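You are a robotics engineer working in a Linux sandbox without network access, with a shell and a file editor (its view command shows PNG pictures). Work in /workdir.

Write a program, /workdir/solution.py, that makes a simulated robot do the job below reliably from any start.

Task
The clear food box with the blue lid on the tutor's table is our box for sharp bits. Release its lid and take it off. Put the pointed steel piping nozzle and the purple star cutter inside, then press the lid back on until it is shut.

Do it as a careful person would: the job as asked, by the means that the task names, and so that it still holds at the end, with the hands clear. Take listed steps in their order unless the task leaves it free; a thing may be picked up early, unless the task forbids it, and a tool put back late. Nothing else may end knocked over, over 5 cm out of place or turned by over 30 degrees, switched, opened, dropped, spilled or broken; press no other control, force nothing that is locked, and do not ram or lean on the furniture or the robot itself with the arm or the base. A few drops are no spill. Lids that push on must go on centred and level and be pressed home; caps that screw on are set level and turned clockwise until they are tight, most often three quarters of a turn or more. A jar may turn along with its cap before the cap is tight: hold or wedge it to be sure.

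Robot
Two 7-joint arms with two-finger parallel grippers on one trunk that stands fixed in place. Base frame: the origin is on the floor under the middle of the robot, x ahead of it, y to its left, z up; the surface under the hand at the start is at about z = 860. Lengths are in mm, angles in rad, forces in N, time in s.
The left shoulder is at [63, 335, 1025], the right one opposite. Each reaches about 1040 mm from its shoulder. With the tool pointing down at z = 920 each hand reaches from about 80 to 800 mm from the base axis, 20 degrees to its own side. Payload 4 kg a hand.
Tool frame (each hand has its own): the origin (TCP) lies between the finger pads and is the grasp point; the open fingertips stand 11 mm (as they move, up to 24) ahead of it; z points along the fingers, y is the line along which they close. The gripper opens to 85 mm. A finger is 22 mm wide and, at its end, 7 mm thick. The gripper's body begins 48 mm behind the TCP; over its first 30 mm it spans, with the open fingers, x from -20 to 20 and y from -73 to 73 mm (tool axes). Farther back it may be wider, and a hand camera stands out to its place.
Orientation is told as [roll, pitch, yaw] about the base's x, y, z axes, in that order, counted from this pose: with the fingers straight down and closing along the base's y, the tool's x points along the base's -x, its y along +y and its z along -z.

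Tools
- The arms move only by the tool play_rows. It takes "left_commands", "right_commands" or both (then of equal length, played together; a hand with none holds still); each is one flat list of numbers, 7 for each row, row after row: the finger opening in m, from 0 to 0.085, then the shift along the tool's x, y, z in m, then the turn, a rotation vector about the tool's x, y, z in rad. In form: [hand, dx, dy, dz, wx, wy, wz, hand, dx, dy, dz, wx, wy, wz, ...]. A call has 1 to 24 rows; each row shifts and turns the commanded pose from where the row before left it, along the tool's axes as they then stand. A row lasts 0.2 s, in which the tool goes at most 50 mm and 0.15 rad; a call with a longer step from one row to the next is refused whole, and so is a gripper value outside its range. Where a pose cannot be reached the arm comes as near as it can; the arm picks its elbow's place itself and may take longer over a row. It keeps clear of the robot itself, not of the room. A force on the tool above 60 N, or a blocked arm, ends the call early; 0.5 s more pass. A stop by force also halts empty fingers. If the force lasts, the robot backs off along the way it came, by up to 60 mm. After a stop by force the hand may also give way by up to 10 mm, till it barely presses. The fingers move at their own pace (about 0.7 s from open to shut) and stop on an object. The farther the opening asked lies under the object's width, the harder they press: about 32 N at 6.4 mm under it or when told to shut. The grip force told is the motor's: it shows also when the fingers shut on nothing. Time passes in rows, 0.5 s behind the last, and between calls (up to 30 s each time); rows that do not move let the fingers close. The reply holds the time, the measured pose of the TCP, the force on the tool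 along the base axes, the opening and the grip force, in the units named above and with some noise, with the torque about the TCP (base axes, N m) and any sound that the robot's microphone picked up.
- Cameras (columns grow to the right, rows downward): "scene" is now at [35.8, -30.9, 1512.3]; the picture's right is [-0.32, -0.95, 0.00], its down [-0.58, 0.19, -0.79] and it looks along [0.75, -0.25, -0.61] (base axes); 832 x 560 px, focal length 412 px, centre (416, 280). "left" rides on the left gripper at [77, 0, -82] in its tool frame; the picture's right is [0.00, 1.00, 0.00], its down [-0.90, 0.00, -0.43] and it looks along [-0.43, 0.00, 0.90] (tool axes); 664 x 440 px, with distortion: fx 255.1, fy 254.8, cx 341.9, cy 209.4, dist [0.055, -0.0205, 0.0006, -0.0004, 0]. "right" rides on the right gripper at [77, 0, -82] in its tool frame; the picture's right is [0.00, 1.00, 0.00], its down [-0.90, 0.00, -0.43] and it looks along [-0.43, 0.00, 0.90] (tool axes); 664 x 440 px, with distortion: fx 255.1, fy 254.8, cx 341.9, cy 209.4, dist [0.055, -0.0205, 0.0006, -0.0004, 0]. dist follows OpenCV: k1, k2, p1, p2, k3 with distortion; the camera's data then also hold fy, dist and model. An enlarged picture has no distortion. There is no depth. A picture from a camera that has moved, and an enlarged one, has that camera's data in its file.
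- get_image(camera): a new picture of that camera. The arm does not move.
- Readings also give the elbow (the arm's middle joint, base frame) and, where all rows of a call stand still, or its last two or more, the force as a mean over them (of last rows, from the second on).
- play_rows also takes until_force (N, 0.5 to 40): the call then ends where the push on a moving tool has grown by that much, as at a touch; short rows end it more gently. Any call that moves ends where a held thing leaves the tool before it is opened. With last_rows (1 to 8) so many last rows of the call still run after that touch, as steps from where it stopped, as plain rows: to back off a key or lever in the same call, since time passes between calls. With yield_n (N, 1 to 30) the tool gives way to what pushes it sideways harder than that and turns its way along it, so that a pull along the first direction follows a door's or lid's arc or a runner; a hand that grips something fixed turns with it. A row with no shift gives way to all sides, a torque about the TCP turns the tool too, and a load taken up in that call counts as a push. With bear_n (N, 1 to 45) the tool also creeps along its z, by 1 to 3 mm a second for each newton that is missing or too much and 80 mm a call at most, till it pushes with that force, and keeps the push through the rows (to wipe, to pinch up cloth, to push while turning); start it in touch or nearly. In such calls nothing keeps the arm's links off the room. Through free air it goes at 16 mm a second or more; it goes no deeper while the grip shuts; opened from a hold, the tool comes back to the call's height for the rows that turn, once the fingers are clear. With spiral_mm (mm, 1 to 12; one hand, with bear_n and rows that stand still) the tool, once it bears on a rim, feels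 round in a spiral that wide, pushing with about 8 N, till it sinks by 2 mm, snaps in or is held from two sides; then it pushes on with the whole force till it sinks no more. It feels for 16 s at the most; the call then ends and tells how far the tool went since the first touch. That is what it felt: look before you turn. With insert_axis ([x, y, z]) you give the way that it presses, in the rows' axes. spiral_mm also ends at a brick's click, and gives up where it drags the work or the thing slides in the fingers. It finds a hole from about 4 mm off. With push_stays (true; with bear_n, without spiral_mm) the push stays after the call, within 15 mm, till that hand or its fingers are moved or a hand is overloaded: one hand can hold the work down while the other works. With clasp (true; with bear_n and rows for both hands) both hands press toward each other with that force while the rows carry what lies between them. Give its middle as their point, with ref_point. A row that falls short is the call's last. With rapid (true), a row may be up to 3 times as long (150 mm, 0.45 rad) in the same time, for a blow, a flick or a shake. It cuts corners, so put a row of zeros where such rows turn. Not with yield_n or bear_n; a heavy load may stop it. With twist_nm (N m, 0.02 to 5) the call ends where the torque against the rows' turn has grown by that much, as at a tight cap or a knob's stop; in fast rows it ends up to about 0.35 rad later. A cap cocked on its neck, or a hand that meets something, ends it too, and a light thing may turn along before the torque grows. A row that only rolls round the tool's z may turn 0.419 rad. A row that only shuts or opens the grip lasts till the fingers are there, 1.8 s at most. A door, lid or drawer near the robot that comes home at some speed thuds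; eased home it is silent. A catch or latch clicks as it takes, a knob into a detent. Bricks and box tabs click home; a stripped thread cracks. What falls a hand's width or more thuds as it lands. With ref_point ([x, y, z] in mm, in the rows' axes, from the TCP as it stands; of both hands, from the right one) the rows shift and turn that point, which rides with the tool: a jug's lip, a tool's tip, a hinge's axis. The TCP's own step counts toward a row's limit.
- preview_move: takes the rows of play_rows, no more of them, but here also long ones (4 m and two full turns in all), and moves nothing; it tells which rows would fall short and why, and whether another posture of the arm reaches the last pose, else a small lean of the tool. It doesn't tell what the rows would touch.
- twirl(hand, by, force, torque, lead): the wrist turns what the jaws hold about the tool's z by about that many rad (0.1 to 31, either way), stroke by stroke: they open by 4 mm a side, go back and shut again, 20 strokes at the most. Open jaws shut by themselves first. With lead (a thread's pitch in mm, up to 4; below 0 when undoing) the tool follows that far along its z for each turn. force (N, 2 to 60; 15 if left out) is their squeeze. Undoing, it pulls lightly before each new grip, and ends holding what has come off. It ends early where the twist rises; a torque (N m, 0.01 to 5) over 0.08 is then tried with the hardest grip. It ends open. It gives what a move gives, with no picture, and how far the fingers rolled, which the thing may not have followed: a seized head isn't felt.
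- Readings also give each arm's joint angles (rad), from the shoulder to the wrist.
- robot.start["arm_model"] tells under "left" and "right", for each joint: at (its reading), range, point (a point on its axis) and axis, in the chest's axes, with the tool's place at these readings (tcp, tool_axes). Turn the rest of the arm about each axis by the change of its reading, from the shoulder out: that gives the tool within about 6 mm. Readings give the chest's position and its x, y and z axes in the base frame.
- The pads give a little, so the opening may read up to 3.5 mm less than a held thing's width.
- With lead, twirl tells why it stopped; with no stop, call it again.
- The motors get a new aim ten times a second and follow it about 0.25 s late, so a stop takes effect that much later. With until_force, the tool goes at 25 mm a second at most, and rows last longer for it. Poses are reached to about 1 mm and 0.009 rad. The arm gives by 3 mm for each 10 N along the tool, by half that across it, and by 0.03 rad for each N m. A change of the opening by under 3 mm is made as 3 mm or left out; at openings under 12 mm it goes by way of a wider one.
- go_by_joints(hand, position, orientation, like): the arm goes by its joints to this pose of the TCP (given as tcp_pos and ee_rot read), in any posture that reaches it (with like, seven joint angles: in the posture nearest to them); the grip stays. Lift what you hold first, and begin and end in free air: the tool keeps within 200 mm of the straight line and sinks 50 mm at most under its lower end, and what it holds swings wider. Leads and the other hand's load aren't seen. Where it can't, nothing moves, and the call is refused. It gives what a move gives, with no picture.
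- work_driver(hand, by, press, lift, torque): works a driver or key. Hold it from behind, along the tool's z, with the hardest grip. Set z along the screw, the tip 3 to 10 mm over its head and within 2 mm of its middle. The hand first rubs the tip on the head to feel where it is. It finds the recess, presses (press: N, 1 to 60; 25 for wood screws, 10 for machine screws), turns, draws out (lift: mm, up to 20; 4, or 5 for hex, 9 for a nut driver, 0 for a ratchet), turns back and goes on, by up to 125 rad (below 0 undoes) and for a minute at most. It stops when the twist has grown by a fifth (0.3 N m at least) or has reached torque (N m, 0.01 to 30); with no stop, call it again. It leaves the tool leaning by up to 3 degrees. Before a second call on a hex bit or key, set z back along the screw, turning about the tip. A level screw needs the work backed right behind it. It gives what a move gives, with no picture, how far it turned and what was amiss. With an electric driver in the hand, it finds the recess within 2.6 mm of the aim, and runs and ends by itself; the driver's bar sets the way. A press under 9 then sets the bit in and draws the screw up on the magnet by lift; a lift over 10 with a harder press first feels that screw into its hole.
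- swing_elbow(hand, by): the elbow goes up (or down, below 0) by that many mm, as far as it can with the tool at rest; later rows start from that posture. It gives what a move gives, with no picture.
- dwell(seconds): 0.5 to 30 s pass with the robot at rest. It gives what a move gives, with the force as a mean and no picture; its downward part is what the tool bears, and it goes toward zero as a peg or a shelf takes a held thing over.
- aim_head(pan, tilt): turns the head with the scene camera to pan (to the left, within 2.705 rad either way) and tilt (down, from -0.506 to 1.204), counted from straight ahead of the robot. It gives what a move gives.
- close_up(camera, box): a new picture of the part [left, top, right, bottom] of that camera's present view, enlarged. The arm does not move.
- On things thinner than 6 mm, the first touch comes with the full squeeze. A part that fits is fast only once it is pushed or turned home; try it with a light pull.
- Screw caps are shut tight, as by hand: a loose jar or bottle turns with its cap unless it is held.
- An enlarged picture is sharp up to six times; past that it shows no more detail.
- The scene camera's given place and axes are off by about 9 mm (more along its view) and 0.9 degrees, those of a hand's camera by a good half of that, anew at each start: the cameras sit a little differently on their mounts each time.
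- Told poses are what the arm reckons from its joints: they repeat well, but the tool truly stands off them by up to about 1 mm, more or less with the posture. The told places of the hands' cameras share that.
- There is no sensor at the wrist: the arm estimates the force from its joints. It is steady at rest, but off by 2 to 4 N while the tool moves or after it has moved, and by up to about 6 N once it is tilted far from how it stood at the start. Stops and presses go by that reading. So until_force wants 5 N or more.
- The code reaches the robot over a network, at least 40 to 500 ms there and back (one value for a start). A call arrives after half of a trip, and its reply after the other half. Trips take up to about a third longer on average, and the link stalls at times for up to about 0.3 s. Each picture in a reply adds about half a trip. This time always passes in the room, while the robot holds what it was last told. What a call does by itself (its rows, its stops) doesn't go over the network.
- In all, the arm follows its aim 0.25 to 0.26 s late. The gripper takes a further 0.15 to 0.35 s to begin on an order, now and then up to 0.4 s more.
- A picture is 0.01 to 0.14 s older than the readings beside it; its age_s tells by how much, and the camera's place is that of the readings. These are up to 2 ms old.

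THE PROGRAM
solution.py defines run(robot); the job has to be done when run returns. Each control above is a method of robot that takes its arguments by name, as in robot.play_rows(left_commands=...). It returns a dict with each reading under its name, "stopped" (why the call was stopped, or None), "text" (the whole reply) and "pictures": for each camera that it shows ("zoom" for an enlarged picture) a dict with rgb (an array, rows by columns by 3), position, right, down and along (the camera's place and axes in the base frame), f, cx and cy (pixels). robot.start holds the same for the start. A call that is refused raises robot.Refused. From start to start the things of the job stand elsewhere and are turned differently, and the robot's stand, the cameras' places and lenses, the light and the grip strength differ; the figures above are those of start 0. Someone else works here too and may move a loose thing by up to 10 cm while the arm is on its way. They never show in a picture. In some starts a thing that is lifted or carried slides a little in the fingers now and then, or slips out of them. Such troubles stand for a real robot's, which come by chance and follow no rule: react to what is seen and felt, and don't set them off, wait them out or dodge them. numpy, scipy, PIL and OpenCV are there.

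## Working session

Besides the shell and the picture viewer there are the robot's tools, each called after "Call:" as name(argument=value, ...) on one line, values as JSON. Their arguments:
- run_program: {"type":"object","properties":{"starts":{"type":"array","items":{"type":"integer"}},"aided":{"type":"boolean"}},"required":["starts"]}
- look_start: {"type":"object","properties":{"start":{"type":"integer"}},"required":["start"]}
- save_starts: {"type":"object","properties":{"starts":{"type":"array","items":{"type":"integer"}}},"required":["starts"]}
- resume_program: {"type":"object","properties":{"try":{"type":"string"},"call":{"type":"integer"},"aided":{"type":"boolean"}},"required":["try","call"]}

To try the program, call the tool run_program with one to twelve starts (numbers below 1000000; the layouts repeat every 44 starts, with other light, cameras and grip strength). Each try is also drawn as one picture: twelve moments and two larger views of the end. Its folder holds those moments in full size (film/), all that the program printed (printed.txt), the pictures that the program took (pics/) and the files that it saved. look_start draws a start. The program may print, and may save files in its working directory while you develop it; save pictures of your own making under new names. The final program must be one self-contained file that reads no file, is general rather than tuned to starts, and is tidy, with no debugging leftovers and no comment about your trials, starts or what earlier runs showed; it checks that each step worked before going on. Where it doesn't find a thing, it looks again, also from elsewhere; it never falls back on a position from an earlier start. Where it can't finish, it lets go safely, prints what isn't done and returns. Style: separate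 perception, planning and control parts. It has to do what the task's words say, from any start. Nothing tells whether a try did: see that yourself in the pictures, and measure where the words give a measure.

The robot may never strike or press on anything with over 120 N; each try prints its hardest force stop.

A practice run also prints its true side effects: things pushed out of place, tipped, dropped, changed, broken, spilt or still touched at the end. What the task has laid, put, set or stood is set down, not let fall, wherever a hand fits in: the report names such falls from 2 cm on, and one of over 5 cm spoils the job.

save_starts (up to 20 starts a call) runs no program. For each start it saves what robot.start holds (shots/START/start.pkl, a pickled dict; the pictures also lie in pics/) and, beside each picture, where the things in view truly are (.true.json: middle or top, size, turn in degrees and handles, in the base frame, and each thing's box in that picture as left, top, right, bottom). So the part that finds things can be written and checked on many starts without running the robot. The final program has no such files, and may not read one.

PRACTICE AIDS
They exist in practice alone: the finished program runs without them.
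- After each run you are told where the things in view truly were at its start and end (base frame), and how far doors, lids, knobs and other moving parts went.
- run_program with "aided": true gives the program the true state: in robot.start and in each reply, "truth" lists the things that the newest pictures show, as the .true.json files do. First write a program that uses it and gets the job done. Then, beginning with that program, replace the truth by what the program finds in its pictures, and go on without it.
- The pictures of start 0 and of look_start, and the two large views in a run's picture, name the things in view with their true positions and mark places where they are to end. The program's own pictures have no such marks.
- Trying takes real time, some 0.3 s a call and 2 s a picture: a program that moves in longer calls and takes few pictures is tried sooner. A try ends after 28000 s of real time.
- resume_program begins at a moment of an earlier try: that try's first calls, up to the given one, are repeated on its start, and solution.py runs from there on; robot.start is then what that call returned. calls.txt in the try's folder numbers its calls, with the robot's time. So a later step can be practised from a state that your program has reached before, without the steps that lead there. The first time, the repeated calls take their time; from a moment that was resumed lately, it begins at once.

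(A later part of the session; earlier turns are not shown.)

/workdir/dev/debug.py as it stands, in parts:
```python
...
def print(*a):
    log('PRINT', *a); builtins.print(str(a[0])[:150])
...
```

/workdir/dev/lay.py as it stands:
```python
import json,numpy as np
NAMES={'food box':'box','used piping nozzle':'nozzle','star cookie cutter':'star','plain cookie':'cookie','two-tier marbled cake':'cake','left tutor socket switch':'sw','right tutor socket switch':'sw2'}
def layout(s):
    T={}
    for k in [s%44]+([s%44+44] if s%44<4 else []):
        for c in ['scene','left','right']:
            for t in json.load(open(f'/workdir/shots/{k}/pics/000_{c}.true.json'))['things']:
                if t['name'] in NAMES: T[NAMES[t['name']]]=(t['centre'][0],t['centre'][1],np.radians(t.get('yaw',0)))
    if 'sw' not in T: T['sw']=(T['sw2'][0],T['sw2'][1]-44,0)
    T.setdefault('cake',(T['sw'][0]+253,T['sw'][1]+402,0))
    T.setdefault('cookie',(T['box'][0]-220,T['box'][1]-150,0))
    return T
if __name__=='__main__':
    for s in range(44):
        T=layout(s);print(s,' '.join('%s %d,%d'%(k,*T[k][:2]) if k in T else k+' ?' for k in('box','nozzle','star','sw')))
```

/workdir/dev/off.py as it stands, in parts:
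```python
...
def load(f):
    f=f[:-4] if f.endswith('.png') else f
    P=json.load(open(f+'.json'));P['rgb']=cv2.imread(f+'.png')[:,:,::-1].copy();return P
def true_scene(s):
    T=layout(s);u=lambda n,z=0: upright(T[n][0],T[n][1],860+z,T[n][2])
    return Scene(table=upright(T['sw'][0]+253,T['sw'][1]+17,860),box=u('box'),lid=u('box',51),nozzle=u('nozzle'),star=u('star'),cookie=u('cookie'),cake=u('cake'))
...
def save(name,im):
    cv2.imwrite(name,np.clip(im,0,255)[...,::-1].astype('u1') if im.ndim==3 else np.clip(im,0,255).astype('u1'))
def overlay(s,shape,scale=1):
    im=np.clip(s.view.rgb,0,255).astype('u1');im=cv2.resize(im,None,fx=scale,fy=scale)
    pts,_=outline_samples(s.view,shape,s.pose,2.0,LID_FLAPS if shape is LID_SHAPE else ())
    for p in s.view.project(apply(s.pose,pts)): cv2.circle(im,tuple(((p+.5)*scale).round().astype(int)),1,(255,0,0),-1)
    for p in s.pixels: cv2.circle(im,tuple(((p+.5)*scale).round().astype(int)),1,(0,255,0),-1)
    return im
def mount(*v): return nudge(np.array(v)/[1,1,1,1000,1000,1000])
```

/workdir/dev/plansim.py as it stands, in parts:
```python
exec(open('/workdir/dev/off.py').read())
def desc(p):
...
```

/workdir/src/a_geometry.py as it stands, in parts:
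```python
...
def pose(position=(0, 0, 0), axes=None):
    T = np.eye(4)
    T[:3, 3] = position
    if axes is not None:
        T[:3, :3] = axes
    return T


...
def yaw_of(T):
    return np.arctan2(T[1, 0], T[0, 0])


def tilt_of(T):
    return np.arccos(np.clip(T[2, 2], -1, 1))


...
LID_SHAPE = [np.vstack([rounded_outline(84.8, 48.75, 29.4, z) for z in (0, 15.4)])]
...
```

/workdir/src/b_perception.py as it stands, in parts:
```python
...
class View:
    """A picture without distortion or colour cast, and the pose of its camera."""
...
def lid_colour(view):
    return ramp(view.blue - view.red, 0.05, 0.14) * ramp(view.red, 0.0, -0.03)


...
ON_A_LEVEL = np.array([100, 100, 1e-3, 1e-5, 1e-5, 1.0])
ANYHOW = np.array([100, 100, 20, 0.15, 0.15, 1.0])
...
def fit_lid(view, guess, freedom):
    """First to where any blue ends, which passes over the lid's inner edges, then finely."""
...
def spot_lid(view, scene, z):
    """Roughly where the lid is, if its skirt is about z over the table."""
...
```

Call:
run_program(starts=[1,2,3,5,7,8], aided=true)

```text
start 1: the program ran to its end; ended at 327 s after 191 calls; force stops 0; side effects: none; picture: runs/022_start1/film.png
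truly, at the start (base frame, mm): food box middle [680.0, 37.0, 890.0], turned 90.0 degrees; used piping nozzle middle [814.0, 152.0, 881.0], turned -56.0 degrees; star cookie cutter middle [599.0, -276.0, 870.0], turned 150.0 degrees; right tutor socket switch middle [322.0, 77.0, 931.0], turned to -7.0 degrees (shut -7.0, open 7.0); left tutor socket switch middle [322.0, 33.0, 931.0], turned to -7.0 degrees (shut -7.0, open 7.0); plain cookie middle [460.0, -113.0, 864.0], turned 90.0 degrees; lid middle [680.0, 37.0, 919.0], turned 90.0 degrees; two-tier marbled cake middle [575.0, 435.0, 991.0], turned 90.0 degrees
truly, at the end (base frame, mm): food box middle [678.0, 37.0, 890.0], turned 89.0 degrees; used piping nozzle middle [679.0, -15.0, 885.0], turned -126.0 degrees; star cookie cutter middle [677.0, 46.0, 874.0], turned 143.0 degrees; two-tier marbled cake middle [575.0, 435.0, 991.0], turned 90.0 degrees
truly, parts that move: right tutor socket switch turns from -7 (shut) to 7 (open) degrees: -7 at the start, -7 to -7 on the way, -7 at the end; left tutor socket switch turns from -7 (shut) to 7 (open) degrees: -7 at the start, -7 to -7 on the way, -7 at the end
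Done: both sharp bits are in the shut box.

start 2: the program ran to its end; ended at 755 s after 378 calls; force stops 0; side effects: none; picture: runs/022_start2/film.png
truly, at the start (base frame, mm): food box middle [680.0, 108.0, 890.0], turned 90.0 degrees; used piping nozzle middle [580.0, 285.0, 881.0], turned 30.0 degrees; star cookie cutter middle [633.0, -285.0, 870.0], turned -44.0 degrees; right tutor socket switch middle [322.0, 127.0, 931.0], turned to -7.0 degrees (shut -7.0, open 7.0); left tutor socket switch middle [322.0, 83.0, 931.0], turned to -7.0 degrees (shut -7.0, open 7.0); plain cookie middle [460.0, -42.0, 864.0], turned 90.0 degrees; lid middle [680.0, 108.0, 919.0], turned 90.0 degrees
truly, at the end (base frame, mm): food box middle [675.0, 120.0, 890.0], turned 88.0 degrees; used piping nozzle middle [580.0, 285.0, 881.0], turned 30.0 degrees; star cookie cutter middle [633.0, -285.0, 870.0], turned -44.0 degrees; lid middle [675.0, 120.0, 919.0], turned 88.0 degrees; plain cookie middle [460.0, -42.0, 864.0], turned 90.0 degrees; right tutor socket switch middle [322.0, 127.0, 931.0], turned to -7.0 degrees (shut -7.0, open 7.0); left tutor socket switch middle [322.0, 83.0, 931.0], turned to -7.0 degrees (shut -7.0, open 7.0); two-tier marbled cake middle [575.0, 485.0, 991.0], turned 90.0 degrees
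truly, parts that move: right tutor socket switch turns from -7 (shut) to 7 (open) degrees: -7 at the start, -7 to -7 on the way, -7 at the end; left tutor socket switch turns from -7 (shut) to 7 (open) degrees: -7 at the start, -7 to -7 on the way, -7 at the end
Trouble: the left hand does not see the lid.
Trouble: the left hand does not see the lid.
Trouble: the left hand does not see the lid.
Trouble: the left hand does not see the lid.
Trouble: the left hand does not see the lid.
Trouble: the left hand does not see the lid.
Trouble: the left hand does not see the lid.
Trouble: the left hand does not see the lid.
Trouble: the left hand does not see the lid.
Trouble: the left hand does not see the lid.
Trouble: the left hand does not see the lid.
Trouble: the left hand does not see the lid.
Trouble: the left hand does not see the lid.
Trouble: the left hand does not see the lid.
Not done: the nozzle is not in the box, the star is not in the box.

start 3: the program ran to its end; ended at 492 s after 294 calls; force stops 0; side effects: none; picture: runs/022_start3/film.png
truly, at the start (base frame, mm): food box middle [630.0, -152.0, 890.0], turned 90.0 degrees; used piping nozzle middle [665.0, 157.0, 881.0], turned 55.0 degrees; star cookie cutter middle [427.0, -219.0, 870.0], turned -2.0 degrees; left tutor socket switch middle [272.0, 83.0, 931.0], turned to -7.0 degrees (shut -7.0, open 7.0); right tutor socket switch middle [272.0, 127.0, 931.0], turned to -7.0 degrees (shut -7.0, open 7.0); plain cookie middle [410.0, -302.0, 864.0], turned 90.0 degrees; lid middle [630.0, -152.0, 919.0], turned 90.0 degrees
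truly, at the end (base frame, mm): food box middle [629.0, -155.0, 890.0], turned 91.0 degrees; used piping nozzle middle [630.0, -109.0, 885.0], turned 56.0 degrees; star cookie cutter middle [627.0, -172.0, 874.0], turned -77.0 degrees; two-tier marbled cake middle [525.0, 485.0, 991.0], turned 90.0 degrees
truly, parts that move: left tutor socket switch turns from -7 (shut) to 7 (open) degrees: -7 at the start, -7 to -7 on the way, -7 at the end; right tutor socket switch turns from -7 (shut) to 7 (open) degrees: -7 at the start, -7 to -7 on the way, -7 at the end
Trouble: the table is not felt.
Trouble: the left fingers shut to 0 mm instead of 20.
Done: both sharp bits are in the shut box.

start 5: the program ran to its end; ended at 190 s after 163 calls; force stops 0; side effects: none; picture: runs/022_start5/film.png
truly, at the start (base frame, mm): food box middle [711.0, -20.0, 890.0], turned 90.0 degrees; used piping nozzle middle [611.0, 54.0, 881.0], turned -143.0 degrees; star cookie cutter middle [654.0, -159.0, 870.0], turned 129.0 degrees; right tutor socket switch middle [322.0, 77.0, 931.0], turned to -7.0 degrees (shut -7.0, open 7.0); left tutor socket switch middle [322.0, 33.0, 931.0], turned to -7.0 degrees (shut -7.0, open 7.0); two-tier marbled cake middle [575.0, 435.0, 991.0], turned 90.0 degrees; plain cookie middle [491.0, -170.0, 864.0], turned 90.0 degrees; lid middle [711.0, -20.0, 919.0], turned 90.0 degrees
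truly, at the end (base frame, mm): food box middle [710.0, -19.0, 890.0], turned 89.0 degrees; used piping nozzle middle [647.0, -5.0, 881.0], turned -150.0 degrees; star cookie cutter middle [654.0, -159.0, 870.0], turned 129.0 degrees; two-tier marbled cake middle [575.0, 435.0, 991.0], turned 90.0 degrees
truly, parts that move: right tutor socket switch turns from -7 (shut) to 7 (open) degrees: -7 at the start, -7 to -7 on the way, -7 at the end; left tutor socket switch turns from -7 (shut) to 7 (open) degrees: -7 at the start, -7 to -7 on the way, -7 at the end
Trouble: no hand has a free route.
Trouble: no hand has a free route.
Trouble: no hand has a free route.
Trouble: no hand has a free route.
Trouble: no hand has a free route.
Trouble: no hand has a free route.
Trouble: no hand has a free route.
Trouble: no hand has a free route.
Trouble: no hand has a free route.
Trouble: no hand has a free route.
Trouble: no hand has a free route.
Trouble: no hand has a free route.
Trouble: no hand has a free route.
Not done: the nozzle is not in the box, the star is not in the box, the lid is not shut.

start 7: the program ran to its end; ended at 452 s after 260 calls; force stops 0; side effects: none; picture: runs/022_start7/film.png
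truly, at the start (base frame, mm): food box middle [663.0, 30.0, 890.0], turned 90.0 degrees; used piping nozzle middle [387.0, 168.0, 881.0], turned 98.0 degrees; star cookie cutter middle [554.0, -207.0, 870.0], turned -24.0 degrees; right tutor socket switch middle [272.0, 127.0, 931.0], turned to -7.0 degrees (shut -7.0, open 7.0); left tutor socket switch middle [272.0, 83.0, 931.0], turned to -7.0 degrees (shut -7.0, open 7.0); plain cookie middle [443.0, -120.0, 864.0], turned 90.0 degrees; lid middle [663.0, 30.0, 919.0], turned 90.0 degrees
truly, at the end (base frame, mm): food box middle [658.0, 31.0, 890.0], turned 90.0 degrees; used piping nozzle middle [659.0, -18.0, 885.0], turned 129.0 degrees; star cookie cutter middle [662.0, 39.0, 874.0], turned 0.0 degrees; two-tier marbled cake middle [525.0, 485.0, 991.0], turned 90.0 degrees
truly, parts that move: right tutor socket switch turns from -7 (shut) to 7 (open) degrees: -7 at the start, -7 to -7 on the way, -7 at the end; left tutor socket switch turns from -7 (shut) to 7 (open) degrees: -7 at the start, -7 to -7 on the way, -7 at the end
Trouble: the left hand does not see the lid.
Trouble: the left hand does not see the lid.
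Trouble: the left hand does not see the lid.
Trouble: the right hand lost what it held.
Trouble: no hand has a free route.
Trouble: no hand has a free route.
Trouble: no hand has a free route.
Trouble: no hand has a free route.
Trouble: no hand has a free route.
Trouble: no hand has a free route.
Not done: the lid is not shut.

start 8: the program ran to its end; ended at 769 s after 370 calls; force stops 0; side effects: none; picture: runs/022_start8/film.png
truly, at the start (base frame, mm): food box middle [680.0, 126.0, 890.0], turned 90.0 degrees; used piping nozzle middle [549.0, 104.0, 881.0], turned 86.0 degrees; star cookie cutter middle [606.0, -107.0, 870.0], turned 13.0 degrees; right tutor socket switch middle [322.0, 127.0, 931.0], turned to -7.0 degrees (shut -7.0, open 7.0); left tutor socket switch middle [322.0, 83.0, 931.0], turned to -7.0 degrees (shut -7.0, open 7.0); plain cookie middle [460.0, -24.0, 864.0], turned 90.0 degrees; two-tier marbled cake middle [575.0, 485.0, 991.0], turned 90.0 degrees; lid middle [680.0, 126.0, 919.0], turned 90.0 degrees
truly, at the end (base frame, mm): food box middle [683.0, 136.0, 890.0], turned 90.0 degrees; used piping nozzle middle [549.0, 104.0, 881.0], turned 86.0 degrees; star cookie cutter middle [606.0, -107.0, 870.0], turned 13.0 degrees; lid middle [683.0, 136.0, 919.0], turned 90.0 degrees; plain cookie middle [460.0, -24.0, 864.0], turned 90.0 degrees; right tutor socket switch middle [322.0, 127.0, 931.0], turned to -7.0 degrees (shut -7.0, open 7.0); left tutor socket switch middle [322.0, 83.0, 931.0], turned to -7.0 degrees (shut -7.0, open 7.0); two-tier marbled cake middle [575.0, 485.0, 991.0], turned 90.0 degrees
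truly, parts that move: right tutor socket switch turns from -7 (shut) to 7 (open) degrees: -7 at the start, -7 to -7 on the way, -7 at the end; left tutor socket switch turns from -7 (shut) to 7 (open) degrees: -7 at the start, -7 to -7 on the way, -7 at the end
Trouble: the left hand does not see the lid.
Trouble: the left hand does not see the lid.
Trouble: the left hand does not see the lid.
Trouble: the left hand does not see the lid.
Trouble: the left hand does not see the lid.
Trouble: the left hand does not see the lid.
Trouble: the left hand does not see the lid.
Trouble: the left hand does not see the lid.
Trouble: the left hand does not see the lid.
Trouble: the left hand does not see the lid.
Trouble: the left hand does not see the lid.
Trouble: the left hand does not see the lid.
Trouble: the left hand does not see the lid.
Trouble: the left hand does not see the lid.
Not done: the nozzle is not in the box, the star is not in the box.
```

```bash
cd /workdir; for s in 2 8; do echo == $s; grep -v go_b runs/022_start$s/log.txt | cut -c1-190 | awk '/open_box/{f=1} f' | head -24; done; ls runs/022_start2/pics | head -60 | tr '\n' ' '
```

```text
== 2
  70.8 >> open_box #42
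  80.9  -  plan right cost 0.3 (677.5 110.8 860.0 y89.7 t0.0) [0.04, 0.98, -0.0, 1.15, -1.2, 1.3, 2.08] [0.02, 0.99, -0.04, 1.15, -1.17, 1.28, 2.07]
  80.9       fit lid [0.71, 0.48]
  80.9  =  lid right (678.9 109.3 911.0 y89.5 t0.0)  truth ([680.0, 108.0, 919.0], 90.0, 0, 81)
  83.1    #46 play r 4  [677.3, -9.8, 910.1] [-0.005, 1.122, -1.581] F [1.2, -0.9, 1.9] gap 85.1  
  84.1    #47 play r 1  [678.8, -10.2, 911.3] [0.009, 1.12, -1.574] F [0.3, -1.0, 0.9] gap 85.1  
  87.5    #48 play r 14  [677.6, 49.8, 881.7] [0.007, 1.122, -1.574] F [0.1, -1.7, 1.2] gap 85.1  
  89.3    #49 play r 1  [677.8, 49.5, 882.2] [0.007, 1.12, -1.574] F [0.1, -1.8, 1.3] gap 77.3  
  91.0    #50 play l 1  [358.1, 579.1, 1221.3] [-0.002, 0.145, -2.44] F [2.8, -0.5, -0.8] gap 40.3  
  98.3  -  plan left cost 0.6 None [0.74, 0.38, 0.0, 2.2, 1.95, 0.63, -0.93] [0.72, 0.38, -0.02, 2.2, 1.95, 0.64, -0.92]
  98.3       fit lid [0.06, 0.11]
  98.3  =  lid left False  truth ([679.0, 109.0, 919.0], 90.0, 0, 98)
  98.3 PRINT Trouble: the left hand does not see the lid.
  98.3 >> let_go #54
 100.2    #55 play r 24 {'until_force': 5.0} [677.7, 49.6, 882.2] [0.007, 1.122, -1.574] F [0.0, -1.4, 2.0] gap 77.3 STOP stopped in row 3 (right hand): the force on the tool changed by as m
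 101.3    #56 play r 24 {'until_force': 5.0} [677.8, 49.6, 882.2] [0.007, 1.122, -1.576] F [-0.3, -1.4, 2.3] gap 77.3 STOP stopped in row 3 (right hand): the force on the tool changed by as 
 102.6    #57 play r 1  [677.8, 49.6, 882.1] [0.007, 1.122, -1.574] F [0.1, -1.4, 1.2] gap 85.1  
 106.0    #58 play r 14  [677.6, -8.9, 910.0] [0.009, 1.122, -1.574] F [0.4, 1.4, 0.8] gap 85.1  
 107.3    #59 play r 3  [676.9, -8.8, 940.1] [0.007, 1.12, -1.574] F [0.8, 0.0, -0.5] gap 85.1  
 121.5 >> survey #62
 121.5       fit lid [0.87, 0.99]
 121.5  =  lid scene (676.7 111.6 911.0 y89.3 t0.0)  truth ([679.0, 109.0, 919.0], 90.0, 0, 115)
 121.5  =  nozzle scene (576.1 287.3 860.0 y0.0 t0.0)  truth ([580.0, 285.0, 881.0], 30.0, 0, 122)
 121.5       fit star [0.7, 0.26]
== 8
  75.9 >> open_box #43
  87.6  -  plan right cost 0.3 (680.1 127.5 860.0 y89.8 t0.0) [0.06, 0.99, 0.0, 1.13, -1.21, 1.29, 2.06] [0.04, 1.0, -0.04, 1.12, -1.17, 1.26, 2.04]
  87.6       fit lid [0.58, 0.91]
  87.6  =  lid right (680.3 127.3 911.0 y89.7 t0.0)  truth ([680.0, 126.0, 919.0], 90.0, 0, 88)
  90.0    #48 play r 4  [678.8, 8.1, 910.2] [0.0, 1.122, -1.578] F [0.3, -0.6, 0.2] gap 85.2  
  90.9    #49 play r 1  [680.3, 7.8, 911.7] [0.003, 1.122, -1.576] F [0.5, -1.0, -0.4] gap 85.2  
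  94.4    #50 play r 14  [679.4, 66.9, 881.6] [0.002, 1.122, -1.574] F [0.7, -1.9, 0.7] gap 85.2  
  96.3    #51 play r 1  [679.3, 66.7, 881.5] [0.002, 1.122, -1.576] F [0.5, -2.0, 0.9] gap 77.2  
  97.8    #52 play l 1  [358.1, 579.9, 1221.7] [-0.002, 0.143, -2.445] F [-1.1, -0.8, 0.8] gap 40.4  
 105.4  -  plan left cost 1.6 None [0.7, 0.36, -0.0, 2.23, 2.01, 0.62, -0.96] [0.65, 0.36, -0.05, 2.23, 2.01, 0.64, -0.96]
 105.4       fit lid [0.09, 0.09]
 105.4  =  lid left False  truth ([679.0, 126.0, 919.0], 90.0, 0, 105)
 105.4 PRINT Trouble: the left hand does not see the lid.
 105.4 >> let_go #56
 107.6    #57 play r 24 {'until_force': 5.0} [679.3, 66.9, 881.4] [0.002, 1.124, -1.574] F [0.5, -1.4, 0.7] gap 77.2 STOP stopped in row 3 (right hand): the force on the tool changed by as m
 108.8    #58 play r 24 {'until_force': 5.0} [679.3, 66.9, 881.4] [0.002, 1.124, -1.574] F [0.6, -1.4, 0.9] gap 77.2 STOP stopped in row 3 (right hand): the force on the tool changed by as m
 110.1    #59 play r 1  [679.3, 66.9, 881.4] [0.002, 1.124, -1.574] F [0.7, -1.4, 0.4] gap 85.2  
 113.7    #60 play r 14  [678.9, 8.5, 909.2] [0.002, 1.124, -1.574] F [-0.7, 0.4, 0.1] gap 85.2  
 115.1    #61 play r 3  [678.6, 8.6, 939.4] [0.002, 1.124, -1.574] F [0.1, -1.2, -0.3] gap 85.2  
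 129.6 >> survey #64
 129.6       fit lid [0.8, 1.0]
 129.6  =  lid scene (679.7 128.0 911.0 y89.6 t0.0)  truth ([680.0, 127.0, 919.0], 90.0, 0, 123)
 129.6  =  nozzle scene (546.9 104.7 860.0 y0.0 t0.0)  truth ([549.0, 104.0, 881.0], 86.0, 0, 130)
 129.6       fit star [0.77, 0.24]
000_left.json 000_left.png 000_right.json 000_right.png 000_scene.json 000_scene.png 007_scene.json 007_scene.png 008_scene.json 008_scene.png 009_zoom.json 009_zoom.png 014_left.json 014_left.png 015_zoom.json 015_zoom.png 018_left.json 018_left.png 019_zoom.json 019_zoom.png 021_left.json 021_left.png 024_left.json 024_left.png 031_right.json 031_right.png 032_zoom.json 032_zoom.png 035_right.json 035_right.png 036_zoom.json 036_zoom.png 038_right.json 038_right.png 041_right.json 041_right.png 045_scene.json 045_scene.png 046_zoom.json 046_zoom.png 048_scene.json 048_scene.png 049_scene.json 049_scene.png 050_zoom.json 050_zoom.png 051_zoom.json 051_zoom.png 052_zoom.json 052_zoom.png 055_right.json 055_right.png 056_zoom.json 056_zoom.png 066_left.json 066_left.png 067_zoom.json 067_zoom.png 080_scene.json 080_scene.png 
```

```bash
cd /workdir && cat dev/off.py dev/mont.py; for s in 5; do echo == $s; grep -v 'go_b\|play' runs/022_start$s/log.txt | cut -c1-190 | awk '/open_box/{f=1} f' | head -36; done
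```

```text
import sys,json,glob,pickle,time
sys.path.insert(0,'/workdir/dev')
for _f in sorted(glob.glob('/workdir/src/[a-z]_*.py')): exec(compile(open(_f).read(),_f,'exec'))
from lay import layout
np.set_printoptions(suppress=True,precision=2,linewidth=170)
def load(f):
    f=f[:-4] if f.endswith('.png') else f
    P=json.load(open(f+'.json'));P['rgb']=cv2.imread(f+'.png')[:,:,::-1].copy();return P
def true_scene(s):
    T=layout(s);u=lambda n,z=0: upright(T[n][0],T[n][1],860+z,T[n][2])
    return Scene(table=upright(T['sw'][0]+253,T['sw'][1]+17,860),box=u('box'),lid=u('box',51),nozzle=u('nozzle'),star=u('star'),cookie=u('cookie'),cake=u('cake'))
def start_of(f): return int(f.split('_start')[1].split('/')[0].split('_')[0])
def save(name,im):
    cv2.imwrite(name,np.clip(im,0,255)[...,::-1].astype('u1') if im.ndim==3 else np.clip(im,0,255).astype('u1'))
def overlay(s,shape,scale=1):
    im=np.clip(s.view.rgb,0,255).astype('u1');im=cv2.resize(im,None,fx=scale,fy=scale)
    pts,_=outline_samples(s.view,shape,s.pose,2.0,LID_FLAPS if shape is LID_SHAPE else ())
    for p in s.view.project(apply(s.pose,pts)): cv2.circle(im,tuple(((p+.5)*scale).round().astype(int)),1,(255,0,0),-1)
    for p in s.pixels: cv2.circle(im,tuple(((p+.5)*scale).round().astype(int)),1,(0,255,0),-1)
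    return im
def mount(*v): return nudge(np.array(v)/[1,1,1,1000,1000,1000])
import sys,cv2,numpy as np
def montage(files,cols,scale,out):
    import os
    if os.path.exists(out): os.remove(out)
    ims=[cv2.resize(cv2.imread(f),None,fx=scale,fy=scale,interpolation=cv2.INTER_AREA) for f in files]
    h=max(i.shape[0] for i in ims);w=max(i.shape[1] for i in ims)
    rows=(len(ims)+cols-1)//cols
    M=np.zeros((rows*h,cols*w,3),np.uint8)
    for k,i in enumerate(ims):
        M[k//cols*h:k//cols*h+i.shape[0],k%cols*w:k%cols*w+i.shape[1]]=i
    cv2.imwrite(out,M)
if __name__=='__main__':
    montage(sys.argv[4:],int(sys.argv[2]),float(sys.argv[3]),sys.argv[1])
== 5
  66.4 >> open_box #41
  74.9  -  plan right cost 0.7 (709.6 -19.1 860.0 y90.1 t0.0) [-0.16, 1.09, -0.0, 0.91, -1.1, 1.52, 2.03] [-0.18, 1.09, -0.04, 0.92, -1.06, 1.5, 2.02]
  74.9       fit lid [0.73, 0.87]
  74.9  =  lid right (710.1 -19.7 911.0 y89.8 t0.0)  truth ([711.0, -20.0, 919.0], 90.0, 0, 75)
  90.2  -  plan left cost 0.3 None [0.91, 0.57, 0.0, 1.82, 1.55, 0.71, -0.6] [0.9, 0.57, -0.01, 1.83, 1.56, 0.72, -0.6]
  90.2       fit lid [0.77, 0.91]
  90.2  =  lid left (712.2 -18.9 911.0 y88.7 t0.0)  truth ([710.0, -19.0, 919.0], 89.0, 0, 90)
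 113.0 >> lay_lid_down left #62
 113.0  =  in hand [-0.   0.   0.6 -0.2  0.1 -0.2] (712.5 -18.8 935.6 y-91.8 t0.6) ([711.0, -19.0, 944.0], 89.0, 0, 113)
 136.1 >> survey #74
 136.1       fit lid [0.65, 1.0, 1.0]
 136.1  =  lid scene (717.5 190.8 870.0 y-70.8 t0.0)  truth ([720.0, 189.0, 878.0], 109.0, 0, 128)
 136.1       fit box [0.33, 0.35, 0.26]
 136.1  =  box scene (712.2 -18.9 860.0 y88.7 t0.0)  truth ([710.0, -19.0, 890.0], 89.0, 0, 136)
 136.1  =  nozzle scene (607.4 54.5 860.0 y0.0 t0.0)  truth ([611.0, 54.0, 881.0], -143.0, 0, 136)
 136.1       fit star [0.67, 0.33]
 136.1  =  star scene (653.5 -160.9 860.0 y57.4 t0.0)  truth ([654.0, -159.0, 870.0], 129.0, 0, 136)
 136.1 >> put_in nozzle #80
 149.4  -  plan right cost 3.2 (711.1 -64.9 864.0 y-1.3 t0.0) [0.72, 0.71, 0.0, 1.0, 0.17, 1.25, 0.14] [0.71, 0.71, -0.02, 1.0, 0.2, 1.25, 0.13]
 149.4  =  nozzle right (608.7 56.8 860.0 y0.0 t0.0)  truth ([611.0, 54.0, 881.0], -143.0, 0, 149)
 151.8       icing [621.3 -85.4 523.1] 24.5
 151.8  =  nozzle right (636.2 15.6 860.0 y-77.5 t0.0) TIPPED truth ([642.0, 4.0, 881.0], -149.0, 0, 152)
 154.2 PRINT Trouble: no hand has a free route.
 154.2 >> let_go #89
 159.3 >> survey #91
 159.3       fit lid [1.0, 1.0]
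 159.3  =  lid scene (717.5 190.8 870.0 y-70.7 t0.0)  truth ([720.0, 189.0, 878.0], 109.0, 0, 154)
 159.3       fit box [0.33, 0.35, 0.28]
 159.3  =  box scene (712.2 -18.9 860.0 y88.7 t0.0)  truth ([710.0, -19.0, 890.0], 89.0, 0, 159)
 159.3  =  nozzle scene (648.1 -7.1 860.0 y8.7 t0.0) TIPPED truth ([647.0, -5.0, 881.0], -150.0, 0, 159)
 159.3       fit star [0.7, 0.3]
 159.3  =  star scene (653.5 -160.9 860.0 y57.5 t0.0)  truth ([654.0, -159.0, 870.0], 129.0, 0, 159)
 159.3 >> put_in nozzle #97
 159.3 >> set_aside nozzle #97
 159.3 PRINT Trouble: no hand has a free route.
 159.3 >> let_go #97
```

```bash
cd /workdir && ls runs/022_start8/pics | grep png | sed -n 24,34p | tr '\n' ' '; python dev/mont.py /tmp/m.png 2 0.9 runs/022_start2/pics/055_right.png runs/022_start2/pics/056_zoom.png runs/022_start2/pics/066_left.png runs/022_start2/pics/067_zoom.png; ls -la /tmp/m.png; grep 'mount' runs/022_start2/log.txt | cut -c1-100
```

```text
052_zoom.png 053_zoom.png 057_right.png 058_zoom.png 069_left.png 070_zoom.png 083_scene.png 084_zoom.png 085_zoom.png 086_zoom.png 089_right.png -rw-r--r-- 1 agent agent 1188062 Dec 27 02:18 /tmp/m.png
  39.2  =  mount [ 0.9 -3.3 -2.7 -6.8 -0.1 -0.7] (680.7 108.0 911.0 y89.9 t0.0) misfit 0.24 [1.0, 1.
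  62.9  =  mount [ 6.6 -0.3  8.2 -7.8 -0.2  4.7] (677.4 110.8 911.0 y89.7 t0.0) misfit 0.41 [1.0, 1.
  68.9  =  mount [ -6.3  -0.  -12.7  -4.7  -7.9   1.9] (677.4 110.8 911.0 y89.7 t0.0) misfit 0.30 [1
```

View /tmp/m.png

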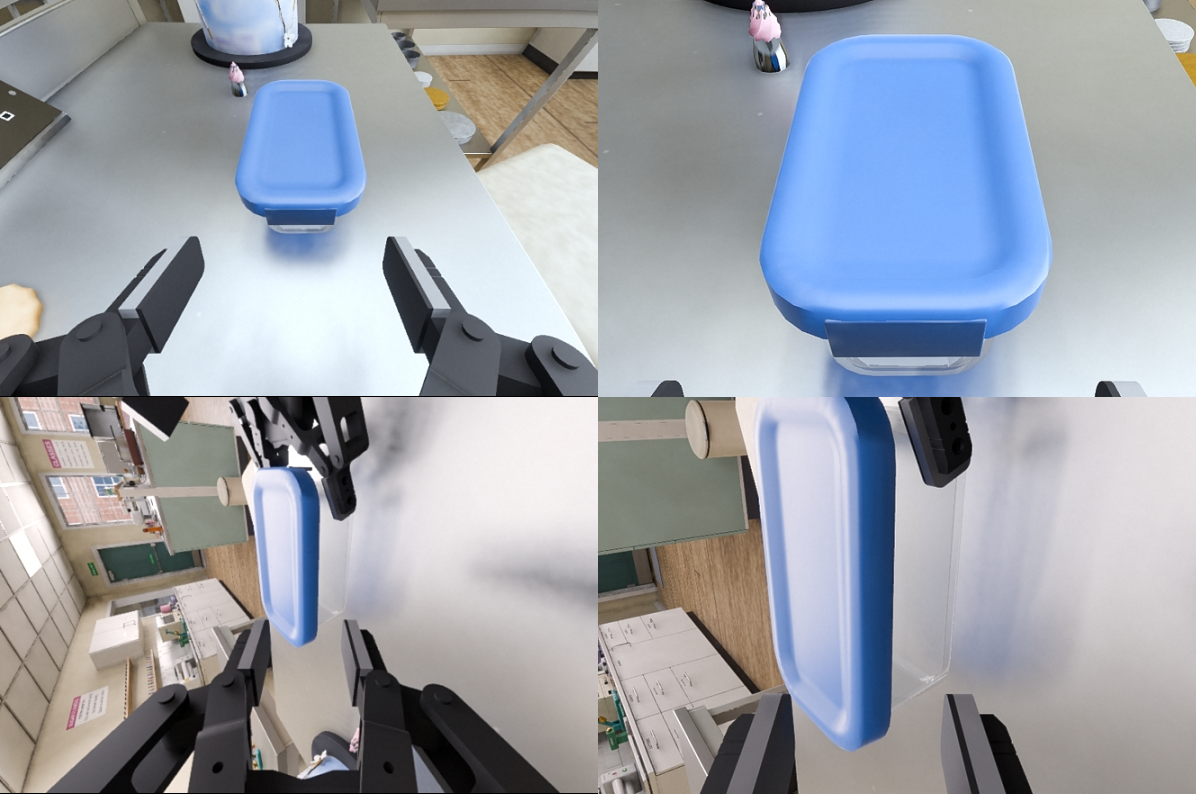

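```bash
cd /workdir && cat > /tmp/t.py <<'E'
exec(open('/workdir/dev/off.py').read())
S=true_scene(2)
ims=[]
for f,m in [('066_left',mount(0.9,-3.3,-2.7,-6.8,-0.1,-0.7)),('056_zoom',mount(6.6,-0.3,8.2,-7.8,-0.2,4.7))]:
    v=View('left',load('runs/022_start2/pics/'+f),m,S.table)
    r=spot_lid(v,S,51);print(r[:3,3],np.degrees(yaw_of(r)))
    s=fit_lid(v,S.lid,ON_A_LEVEL);print(s.support,s.pose[:3,3],np.degrees(yaw_of(s.pose)))
    s2=fit_lid(v,S.lid,ANYHOW);print(s2.support,s2.pose[:3,3],np.degrees(yaw_of(s2.pose)),np.degrees(tilt_of(s2.pose)))
    ims.append(np.hstack([overlay(s,LID_SHAPE),np.repeat(lid_colour(v)[...,None]*255,3,2)]))
save('/tmp/m.png',np.vstack(ims))
E
python /tmp/t.py
```

```text
[671. 140. 911.] 36.0
0.8508771929824561 [679.69 108.39 911.  ] 89.62352204407084
0.9162995594713657 [683.03 110.46 908.56] 91.37925460773263 1.3288911333537257
[679. 104. 911.] 89.99999999999999
0.47413793103448276 [678.95 109.35 911.  ] 89.50557903503007
1.0 [678.47 109.92 909.76] 89.71974012300846 0.5851211225769238
```

View /tmp/m.png

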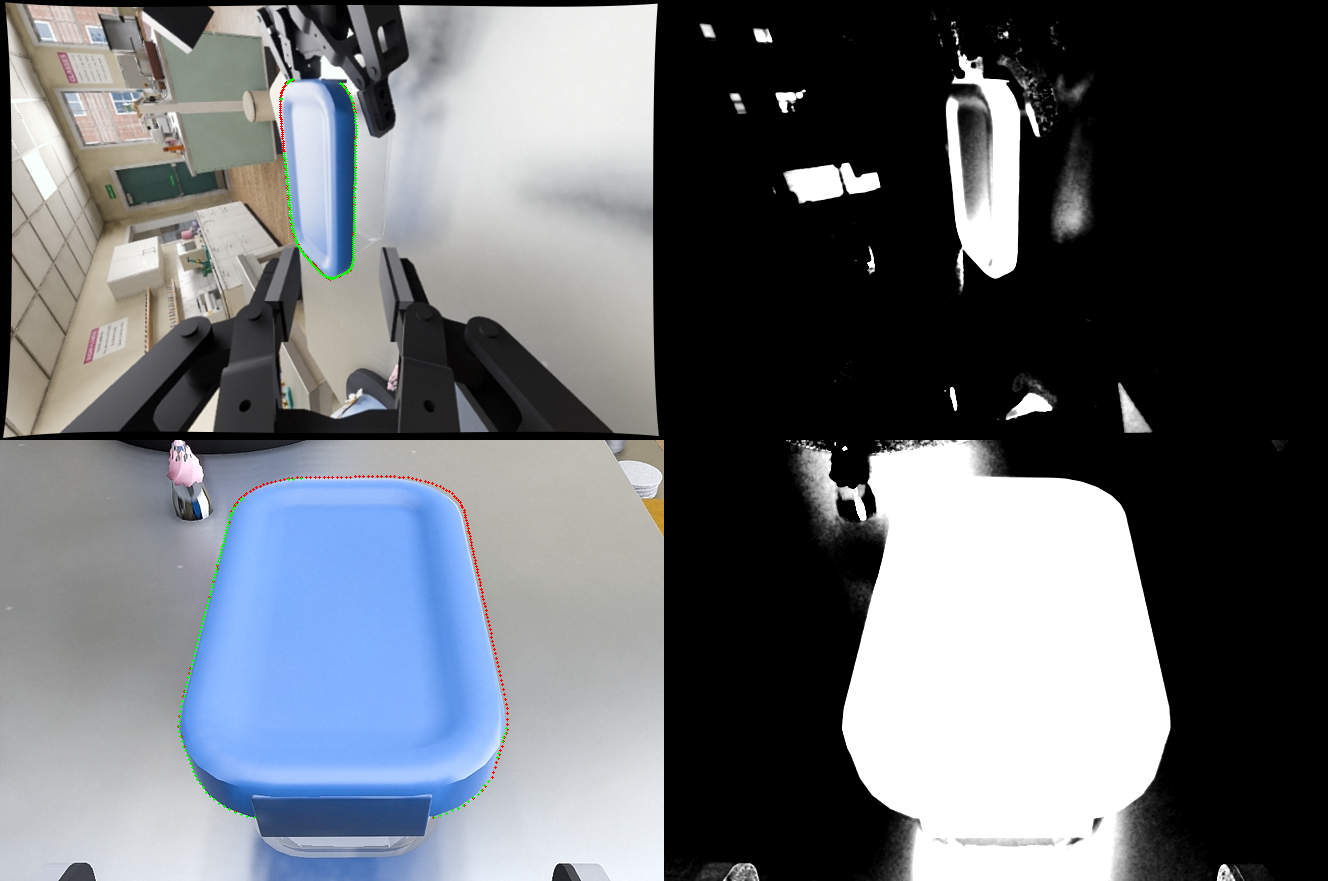

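```bash
cd /workdir && echo == 3; grep -v 'go_b' runs/022_start3/log.txt | cut -c1-170 | awk '/put_lid_on/{f=1} f' | head -64 | grep -v 'fit box'; echo == 7;  grep -v 'go_b\|fit ' runs/022_start7/log.txt | cut -c1-170 | awk '/put_lid_on/{f=1} f' | head -40
```

```text
== 3
 226.1 >> put_lid_on #138
 230.6    #139 play l 1  [357.8, 579.5, 1221.0] [0.002, 0.145, -2.443] F [0.4, -0.6, -0.6] gap 85.2  
 236.0  -  plan left cost 0.3 None [0.75, 0.71, 0.0, 1.02, 0.11, 1.0, -0.27] [0.76, 0.71, 0.0, 1.02, 0.11, 1.0, -0.28]
 236.0  =  box left (630.1 -154.5 860.0 y88.8 t0.0)  truth ([629.0, -154.0, 890.0], 89.0, 0, 236)
 236.0 >> take_lid #143
 239.3    #144 play l 1  [593.3, -134.0, 1012.4] [0.002, 0.421, 2.621] F [0.2, 0.2, -1.8] gap 28.9  
 243.8  -  plan left cost 2.1 (630.1 -154.5 913.0 y-91.2 t0.0) [0.99, 0.97, -0.5, 1.23, 1.17, 1.75, -0.83] [1.01, 0.96, -0.45, 1.24, 1.14, 1.72, -0.82]
 243.8       fit lid [0.82, 0.86]
 243.8  =  lid left (552.2 35.1 870.0 y-49.7 t0.0)  truth ([551.0, 36.0, 878.0], 130.0, 0, 244)
 246.0    #149 play l 5  [493.6, -14.8, 896.7] [-0.971, 0.0, 2.279] F [-1.4, -1.5, -3.2] gap 28.9  
 246.7    #150 play l 1  [492.6, -15.9, 898.5] [-0.97, 0.0, 2.269] F [-0.7, -0.5, -2.9] gap 28.9  
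 249.4    #151 play l 13 {'until_force': 5.0} [492.8, -14.8, 891.6] [-0.972, 0.0, 2.279] F [-1.5, -0.1, -0.7] gap 28.9 STOP stopped in row 10 (left hand): the force on th
 251.2    #152 play l 6 {'until_force': 5.0} [491.0, -17.0, 888.0] [-0.971, 0.002, 2.269] F [-3.3, -1.7, 0.8] gap 29.2  
 251.2 PRINT Trouble: the table is not felt.
 251.2 >> let_go #152
 254.4    #153 play l 13  [451.4, -51.1, 922.8] [-0.971, 0.002, 2.269] F [-0.9, -1.4, -2.9] gap 28.9  
 255.4    #154 play l 2  [451.1, -50.6, 952.6] [-0.971, 0.002, 2.271] F [-0.9, -0.6, -3.1] gap 28.9  
 261.2 >> survey #156
 261.2       fit lid [0.5, 0.94, 0.95]
 261.2  =  lid scene (553.0 36.2 870.0 y-48.0 t0.0)  truth ([551.0, 36.0, 878.0], 130.0, 0, 255)
 261.2  =  box scene (630.1 -154.5 860.0 y88.8 t0.0)  truth ([629.0, -154.0, 890.0], 89.0, 0, 261)
 261.2 >> put_lid_on #160
 265.0    #161 play l 1  [358.0, 579.1, 1221.0] [0.0, 0.143, -2.443] F [0.2, -1.4, -1.4] gap 85.2  
 270.5  -  plan left cost 0.2 None [0.75, 0.71, 0.0, 1.02, 0.11, 1.01, -0.27] [0.75, 0.71, -0.01, 1.01, 0.13, 1.01, -0.28]
 270.5  =  box left (630.4 -154.5 860.0 y89.4 t0.0)  truth ([629.0, -154.0, 890.0], 89.0, 0, 270)
 270.5 >> take_lid #165
 273.7    #166 play l 1  [595.0, -134.2, 1012.3] [-0.004, 0.42, 2.62] F [-0.8, -0.5, -3.0] gap 28.9  
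 278.2  -  plan left cost 2.1 (630.4 -154.5 913.0 y-90.6 t0.0) [0.99, 0.97, -0.5, 1.23, 1.17, 1.75, -0.83] [1.01, 0.96, -0.46, 1.23, 1.14, 1.73, -0.82]
 278.2       fit lid [0.81, 0.83]
 278.2  =  lid left (552.3 35.4 870.0 y-49.7 t0.0)  truth ([551.0, 36.0, 878.0], 130.0, 0, 278)
 280.4    #171 play l 5  [493.3, -14.6, 897.6] [-0.974, -0.004, 2.271] F [-1.5, -1.6, -2.0] gap 28.9  
 281.1    #172 play l 1  [493.1, -14.4, 897.9] [-0.968, 0.003, 2.271] F [-1.6, -1.0, -1.2] gap 28.9  
 284.5    #173 play l 13 {'until_force': 5.0} [492.6, -15.4, 890.2] [-0.972, 0.002, 2.278] F [-1.7, 0.6, 1.6] gap 28.9 STOP stopped in row 13 (left hand): the force on th
 286.3    #174 play l 5 {'until_force': 5.0} [492.6, -15.5, 889.2] [-0.972, 0.002, 2.279] F [-2.5, -0.1, 0.3] gap 28.9 STOP stopped in row 5 (left hand): the force on the
 287.1    #175 play l 1  [494.0, -14.5, 890.6] [-0.965, -0.004, 2.271] F [-1.1, -1.4, -0.5] gap 28.3  
 287.9    #176 play l 1  [493.5, -14.6, 890.5] [-0.974, 0.005, 2.27] F [-0.2, -1.4, 0.3] gap 28.3  
 291.3    #177 play l 14  [507.4, -2.2, 889.4] [-0.974, -0.003, 2.278] F [-3.8, -0.4, 2.7] gap 28.9  
 292.6    #178 play l 1  [508.2, -1.2, 888.2] [-0.976, -0.003, 2.278] F [-1.7, 1.3, -1.8] gap 20.4  
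 293.8    #179 play l 3  [508.3, -1.3, 900.5] [-0.974, -0.003, 2.278] F [-1.5, -2.1, -3.3] gap 20.4  
 293.8  =  in hand [ 0.4 -0.7  2.   2.6 -0.3 -0.7] (553.5 36.9 883.1 y-50.2 t2.8) ([552.0, 36.0, 891.0], 130.0, 2, 294)
 295.6    #181 play l 5  [508.6, -1.3, 960.9] [-0.972, -0.003, 2.278] F [-2.1, 0.7, -4.1] gap 20.4  
 298.7    #182 play l 12  [571.9, -154.2, 963.7] [-0.927, -0.007, 1.572] F [-0.3, -1.6, -2.1] gap 20.4  
 298.7  =  in hand [-0.5  1.2 -0.1 -0.6 -0.1  0.5] (631.5 -153.8 943.5 y-90.2 t0.6) ([629.0, -154.0, 952.0], 90.0, 1, 299)
 300.3    #184 play l 4  [580.3, -155.1, 974.9] [-0.735, -0.007, 1.564] F [-1.5, -0.8, -3.2] gap 20.4  
 301.0    #185 play l 1  [580.2, -155.1, 976.1] [-0.737, -0.007, 1.564] F [-1.6, -1.3, -1.1] gap 20.4  
 304.4    #186 play l 14 {'until_force': 5.0} [580.1, -154.8, 954.8] [-0.737, -0.009, 1.564] F [-0.4, -0.2, -1.8] gap 20.4  
 305.8    #187 play l 4  [575.3, -153.5, 955.4] [-0.739, -0.009, 1.564] F [-0.4, -1.2, -4.1] gap 20.4  
 308.1    #188 play l 13 {'until_force': 5.0} [571.9, -154.5, 946.1] [-0.833, -0.008, 1.565] F [-0.5, -0.2, -3.0] gap 20.4 STOP stopped in row 9 (left hand): the force on
 309.8    #189 play l 7 {'until_force': 5.0} [572.3, -154.3, 945.9] [-0.88, -0.007, 1.567] F [-1.0, -0.4, -2.5] gap 20.4 STOP stopped in row 5 (left hand): the force on t
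 310.8    #190 play l 2  [575.5, -154.4, 948.8] [-0.88, -0.007, 1.567] F [-0.2, -0.6, -1.2] gap 28.9  
 312.4    #191 play l 5  [555.0, -154.3, 949.4] [-0.88, -0.007, 1.567] F [-1.3, -0.3, -2.4] gap 28.9  
 313.9    #192 play l 5  [497.1, -154.6, 997.2] [-0.88, -0.007, 1.566] F [-0.4, -0.2, -2.1] gap 28.9  
 319.7 >> survey #194
 319.7       fit lid [0.74, 0.94, 0.99]
 319.7  =  lid scene (633.7 -155.0 916.2 y-89.8 t5.6)  truth ([633.0, -155.0, 926.0], 89.0, 9, 314)
 319.7 >> park_lid #196
 319.7 >> take_lid #196
 327.8  -  plan left cost 2.0 (658.1 69.1 870.0 y-69.8 t0.0) [0.9, 0.74, -0.5, 1.42, 1.34, 1.21, -0.32] [0.92, 0.73, -0.46, 1.42, 1.32, 1.19, -0.32]
 327.8       fit lid [0.76, 0.79]
 327.8  =  lid left (633.4 -154.3 918.2 y-91.1 t8.6)  truth ([633.0, -155.0, 926.0], 89.0, 9, 328)
 330.0    #201 play l 5  [560.7, -153.1, 956.9] [-0.817, 0.009, 1.547] F [-0.2, 0.0, -2.3] gap 28.9  
== 7
 247.3 >> put_lid_on #138
 253.2    #139 play l 1  [357.9, 579.1, 1221.1] [0.0, 0.145, -2.445] F [1.4, 0.1, 0.0] gap 85.0  
 258.4  -  plan left cost 0.2 None [0.6, 0.56, -0.0, 1.28, 0.29, 0.96, -0.72] [0.61, 0.56, 0.01, 1.28, 0.28, 0.96, -0.73]
 258.4  =  box left (663.2 31.2 860.0 y89.4 t0.0)  truth ([662.0, 30.0, 890.0], 90.0, 0, 258)
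 258.4 >> take_lid #143
 262.0    #144 play l 1  [620.7, 31.6, 1012.1] [-0.002, 0.422, -3.14] F [1.4, 0.5, 0.4] gap 29.0  
 266.4  -  plan left cost 1.9 (663.2 31.2 913.0 y-90.6 t0.0) [0.76, 0.69, -0.5, 1.89, 1.2, 1.47, -1.06] [0.78, 0.69, -0.47, 1.89, 1.19, 1.46, -1.06]
 266.4  =  lid left False  truth ([558.0, 204.0, 878.0], 130.0, 0, 266)
 266.4 PRINT Trouble: the left hand does not see the lid.
 266.4 >> let_go #148
 270.7    #149 play l 13  [406.7, 79.4, 971.2] [-0.974, 0.0, 2.274] F [2.4, -2.3, -0.8] gap 29.0  
 271.8    #150 play l 2  [406.6, 79.7, 1001.1] [-0.972, -0.002, 2.274] F [1.5, -1.9, -0.9] gap 29.0  
 277.5 >> survey #152
 277.5  =  lid scene (556.0 205.7 870.0 y-49.8 t0.0)  truth ([558.0, 204.0, 878.0], 130.0, 0, 275)
 277.5  =  box scene (663.2 31.2 860.0 y89.4 t0.0)  truth ([662.0, 30.0, 890.0], 90.0, 0, 278)
 277.5 >> put_lid_on #156
 282.3    #157 play l 1  [358.6, 579.1, 1221.0] [0.0, 0.145, -2.445] F [1.3, 0.1, -1.1] gap 85.0  
 287.7  -  plan left cost 0.2 None [0.6, 0.57, 0.0, 1.28, 0.28, 0.96, -0.72] [0.6, 0.57, 0.0, 1.27, 0.29, 0.97, -0.73]
 287.7  =  box left (663.0 31.2 860.0 y89.4 t0.0)  truth ([662.0, 30.0, 890.0], 90.0, 0, 288)
 287.7 >> take_lid #161
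 291.3    #162 play l 1  [622.0, 31.1, 1011.9] [-0.004, 0.421, -3.14] F [1.5, -1.0, 0.9] gap 29.0  
 295.8  -  plan left cost 1.9 (663.0 31.2 913.0 y-90.6 t0.0) [0.76, 0.69, -0.5, 1.89, 1.2, 1.47, -1.06] [0.78, 0.69, -0.47, 1.9, 1.19, 1.45, -1.05]
 295.8  =  lid left False  truth ([558.0, 204.0, 878.0], 130.0, 0, 296)
 295.8 PRINT Trouble: the left hand does not see the lid.
 295.8 >> let_go #166
 300.0    #167 play l 13  [405.7, 79.3, 970.9] [-0.969, -0.002, 2.267] F [2.0, -1.1, -0.4] gap 29.0  
 301.4    #168 play l 3  [406.9, 79.6, 1000.9] [-0.969, -0.002, 2.267] F [2.8, -0.4, -0.1] gap 29.0  
 307.1 >> survey #170
 307.1  =  lid scene (556.0 205.6 870.0 y-49.8 t0.0)  truth ([558.0, 204.0, 878.0], 130.0, 0, 304)
 307.1  =  box scene (663.0 31.2 860.0 y89.4 t0.0)  truth ([662.0, 30.0, 890.0], 90.0, 0, 307)
 307.1 >> put_lid_on #174
 311.9    #175 play l 1  [357.8, 579.2, 1221.0] [0.002, 0.136, -2.44] F [1.6, -1.3, -0.6] gap 85.0  
 317.3  -  plan left cost 0.2 None [0.6, 0.57, -0.0, 1.28, 0.28, 0.96, -0.72] [0.59, 0.57, -0.0, 1.28, 0.28, 0.96, -0.72]
 317.3  =  box left (663.0 31.4 860.0 y89.4 t0.0)  truth ([662.0, 30.0, 890.0], 90.0, 0, 317)
 317.3 >> take_lid #179
 321.2    #180 play l 1  [622.1, 31.4, 1012.2] [0.004, 0.419, -3.14] F [1.5, -0.1, 0.8] gap 29.0  
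 325.7  -  plan left cost 1.9 (663.0 31.4 913.0 y-90.6 t0.0) [0.76, 0.69, -0.5, 1.89, 1.2, 1.47, -1.06] [0.78, 0.69, -0.47, 1.89, 1.19, 1.45, -1.05]
 325.7  =  lid left False  truth ([558.0, 204.0, 878.0], 130.0, 0, 326)
 325.7 PRINT Trouble: the left hand does not see the lid.
 325.7 >> let_go #184
```

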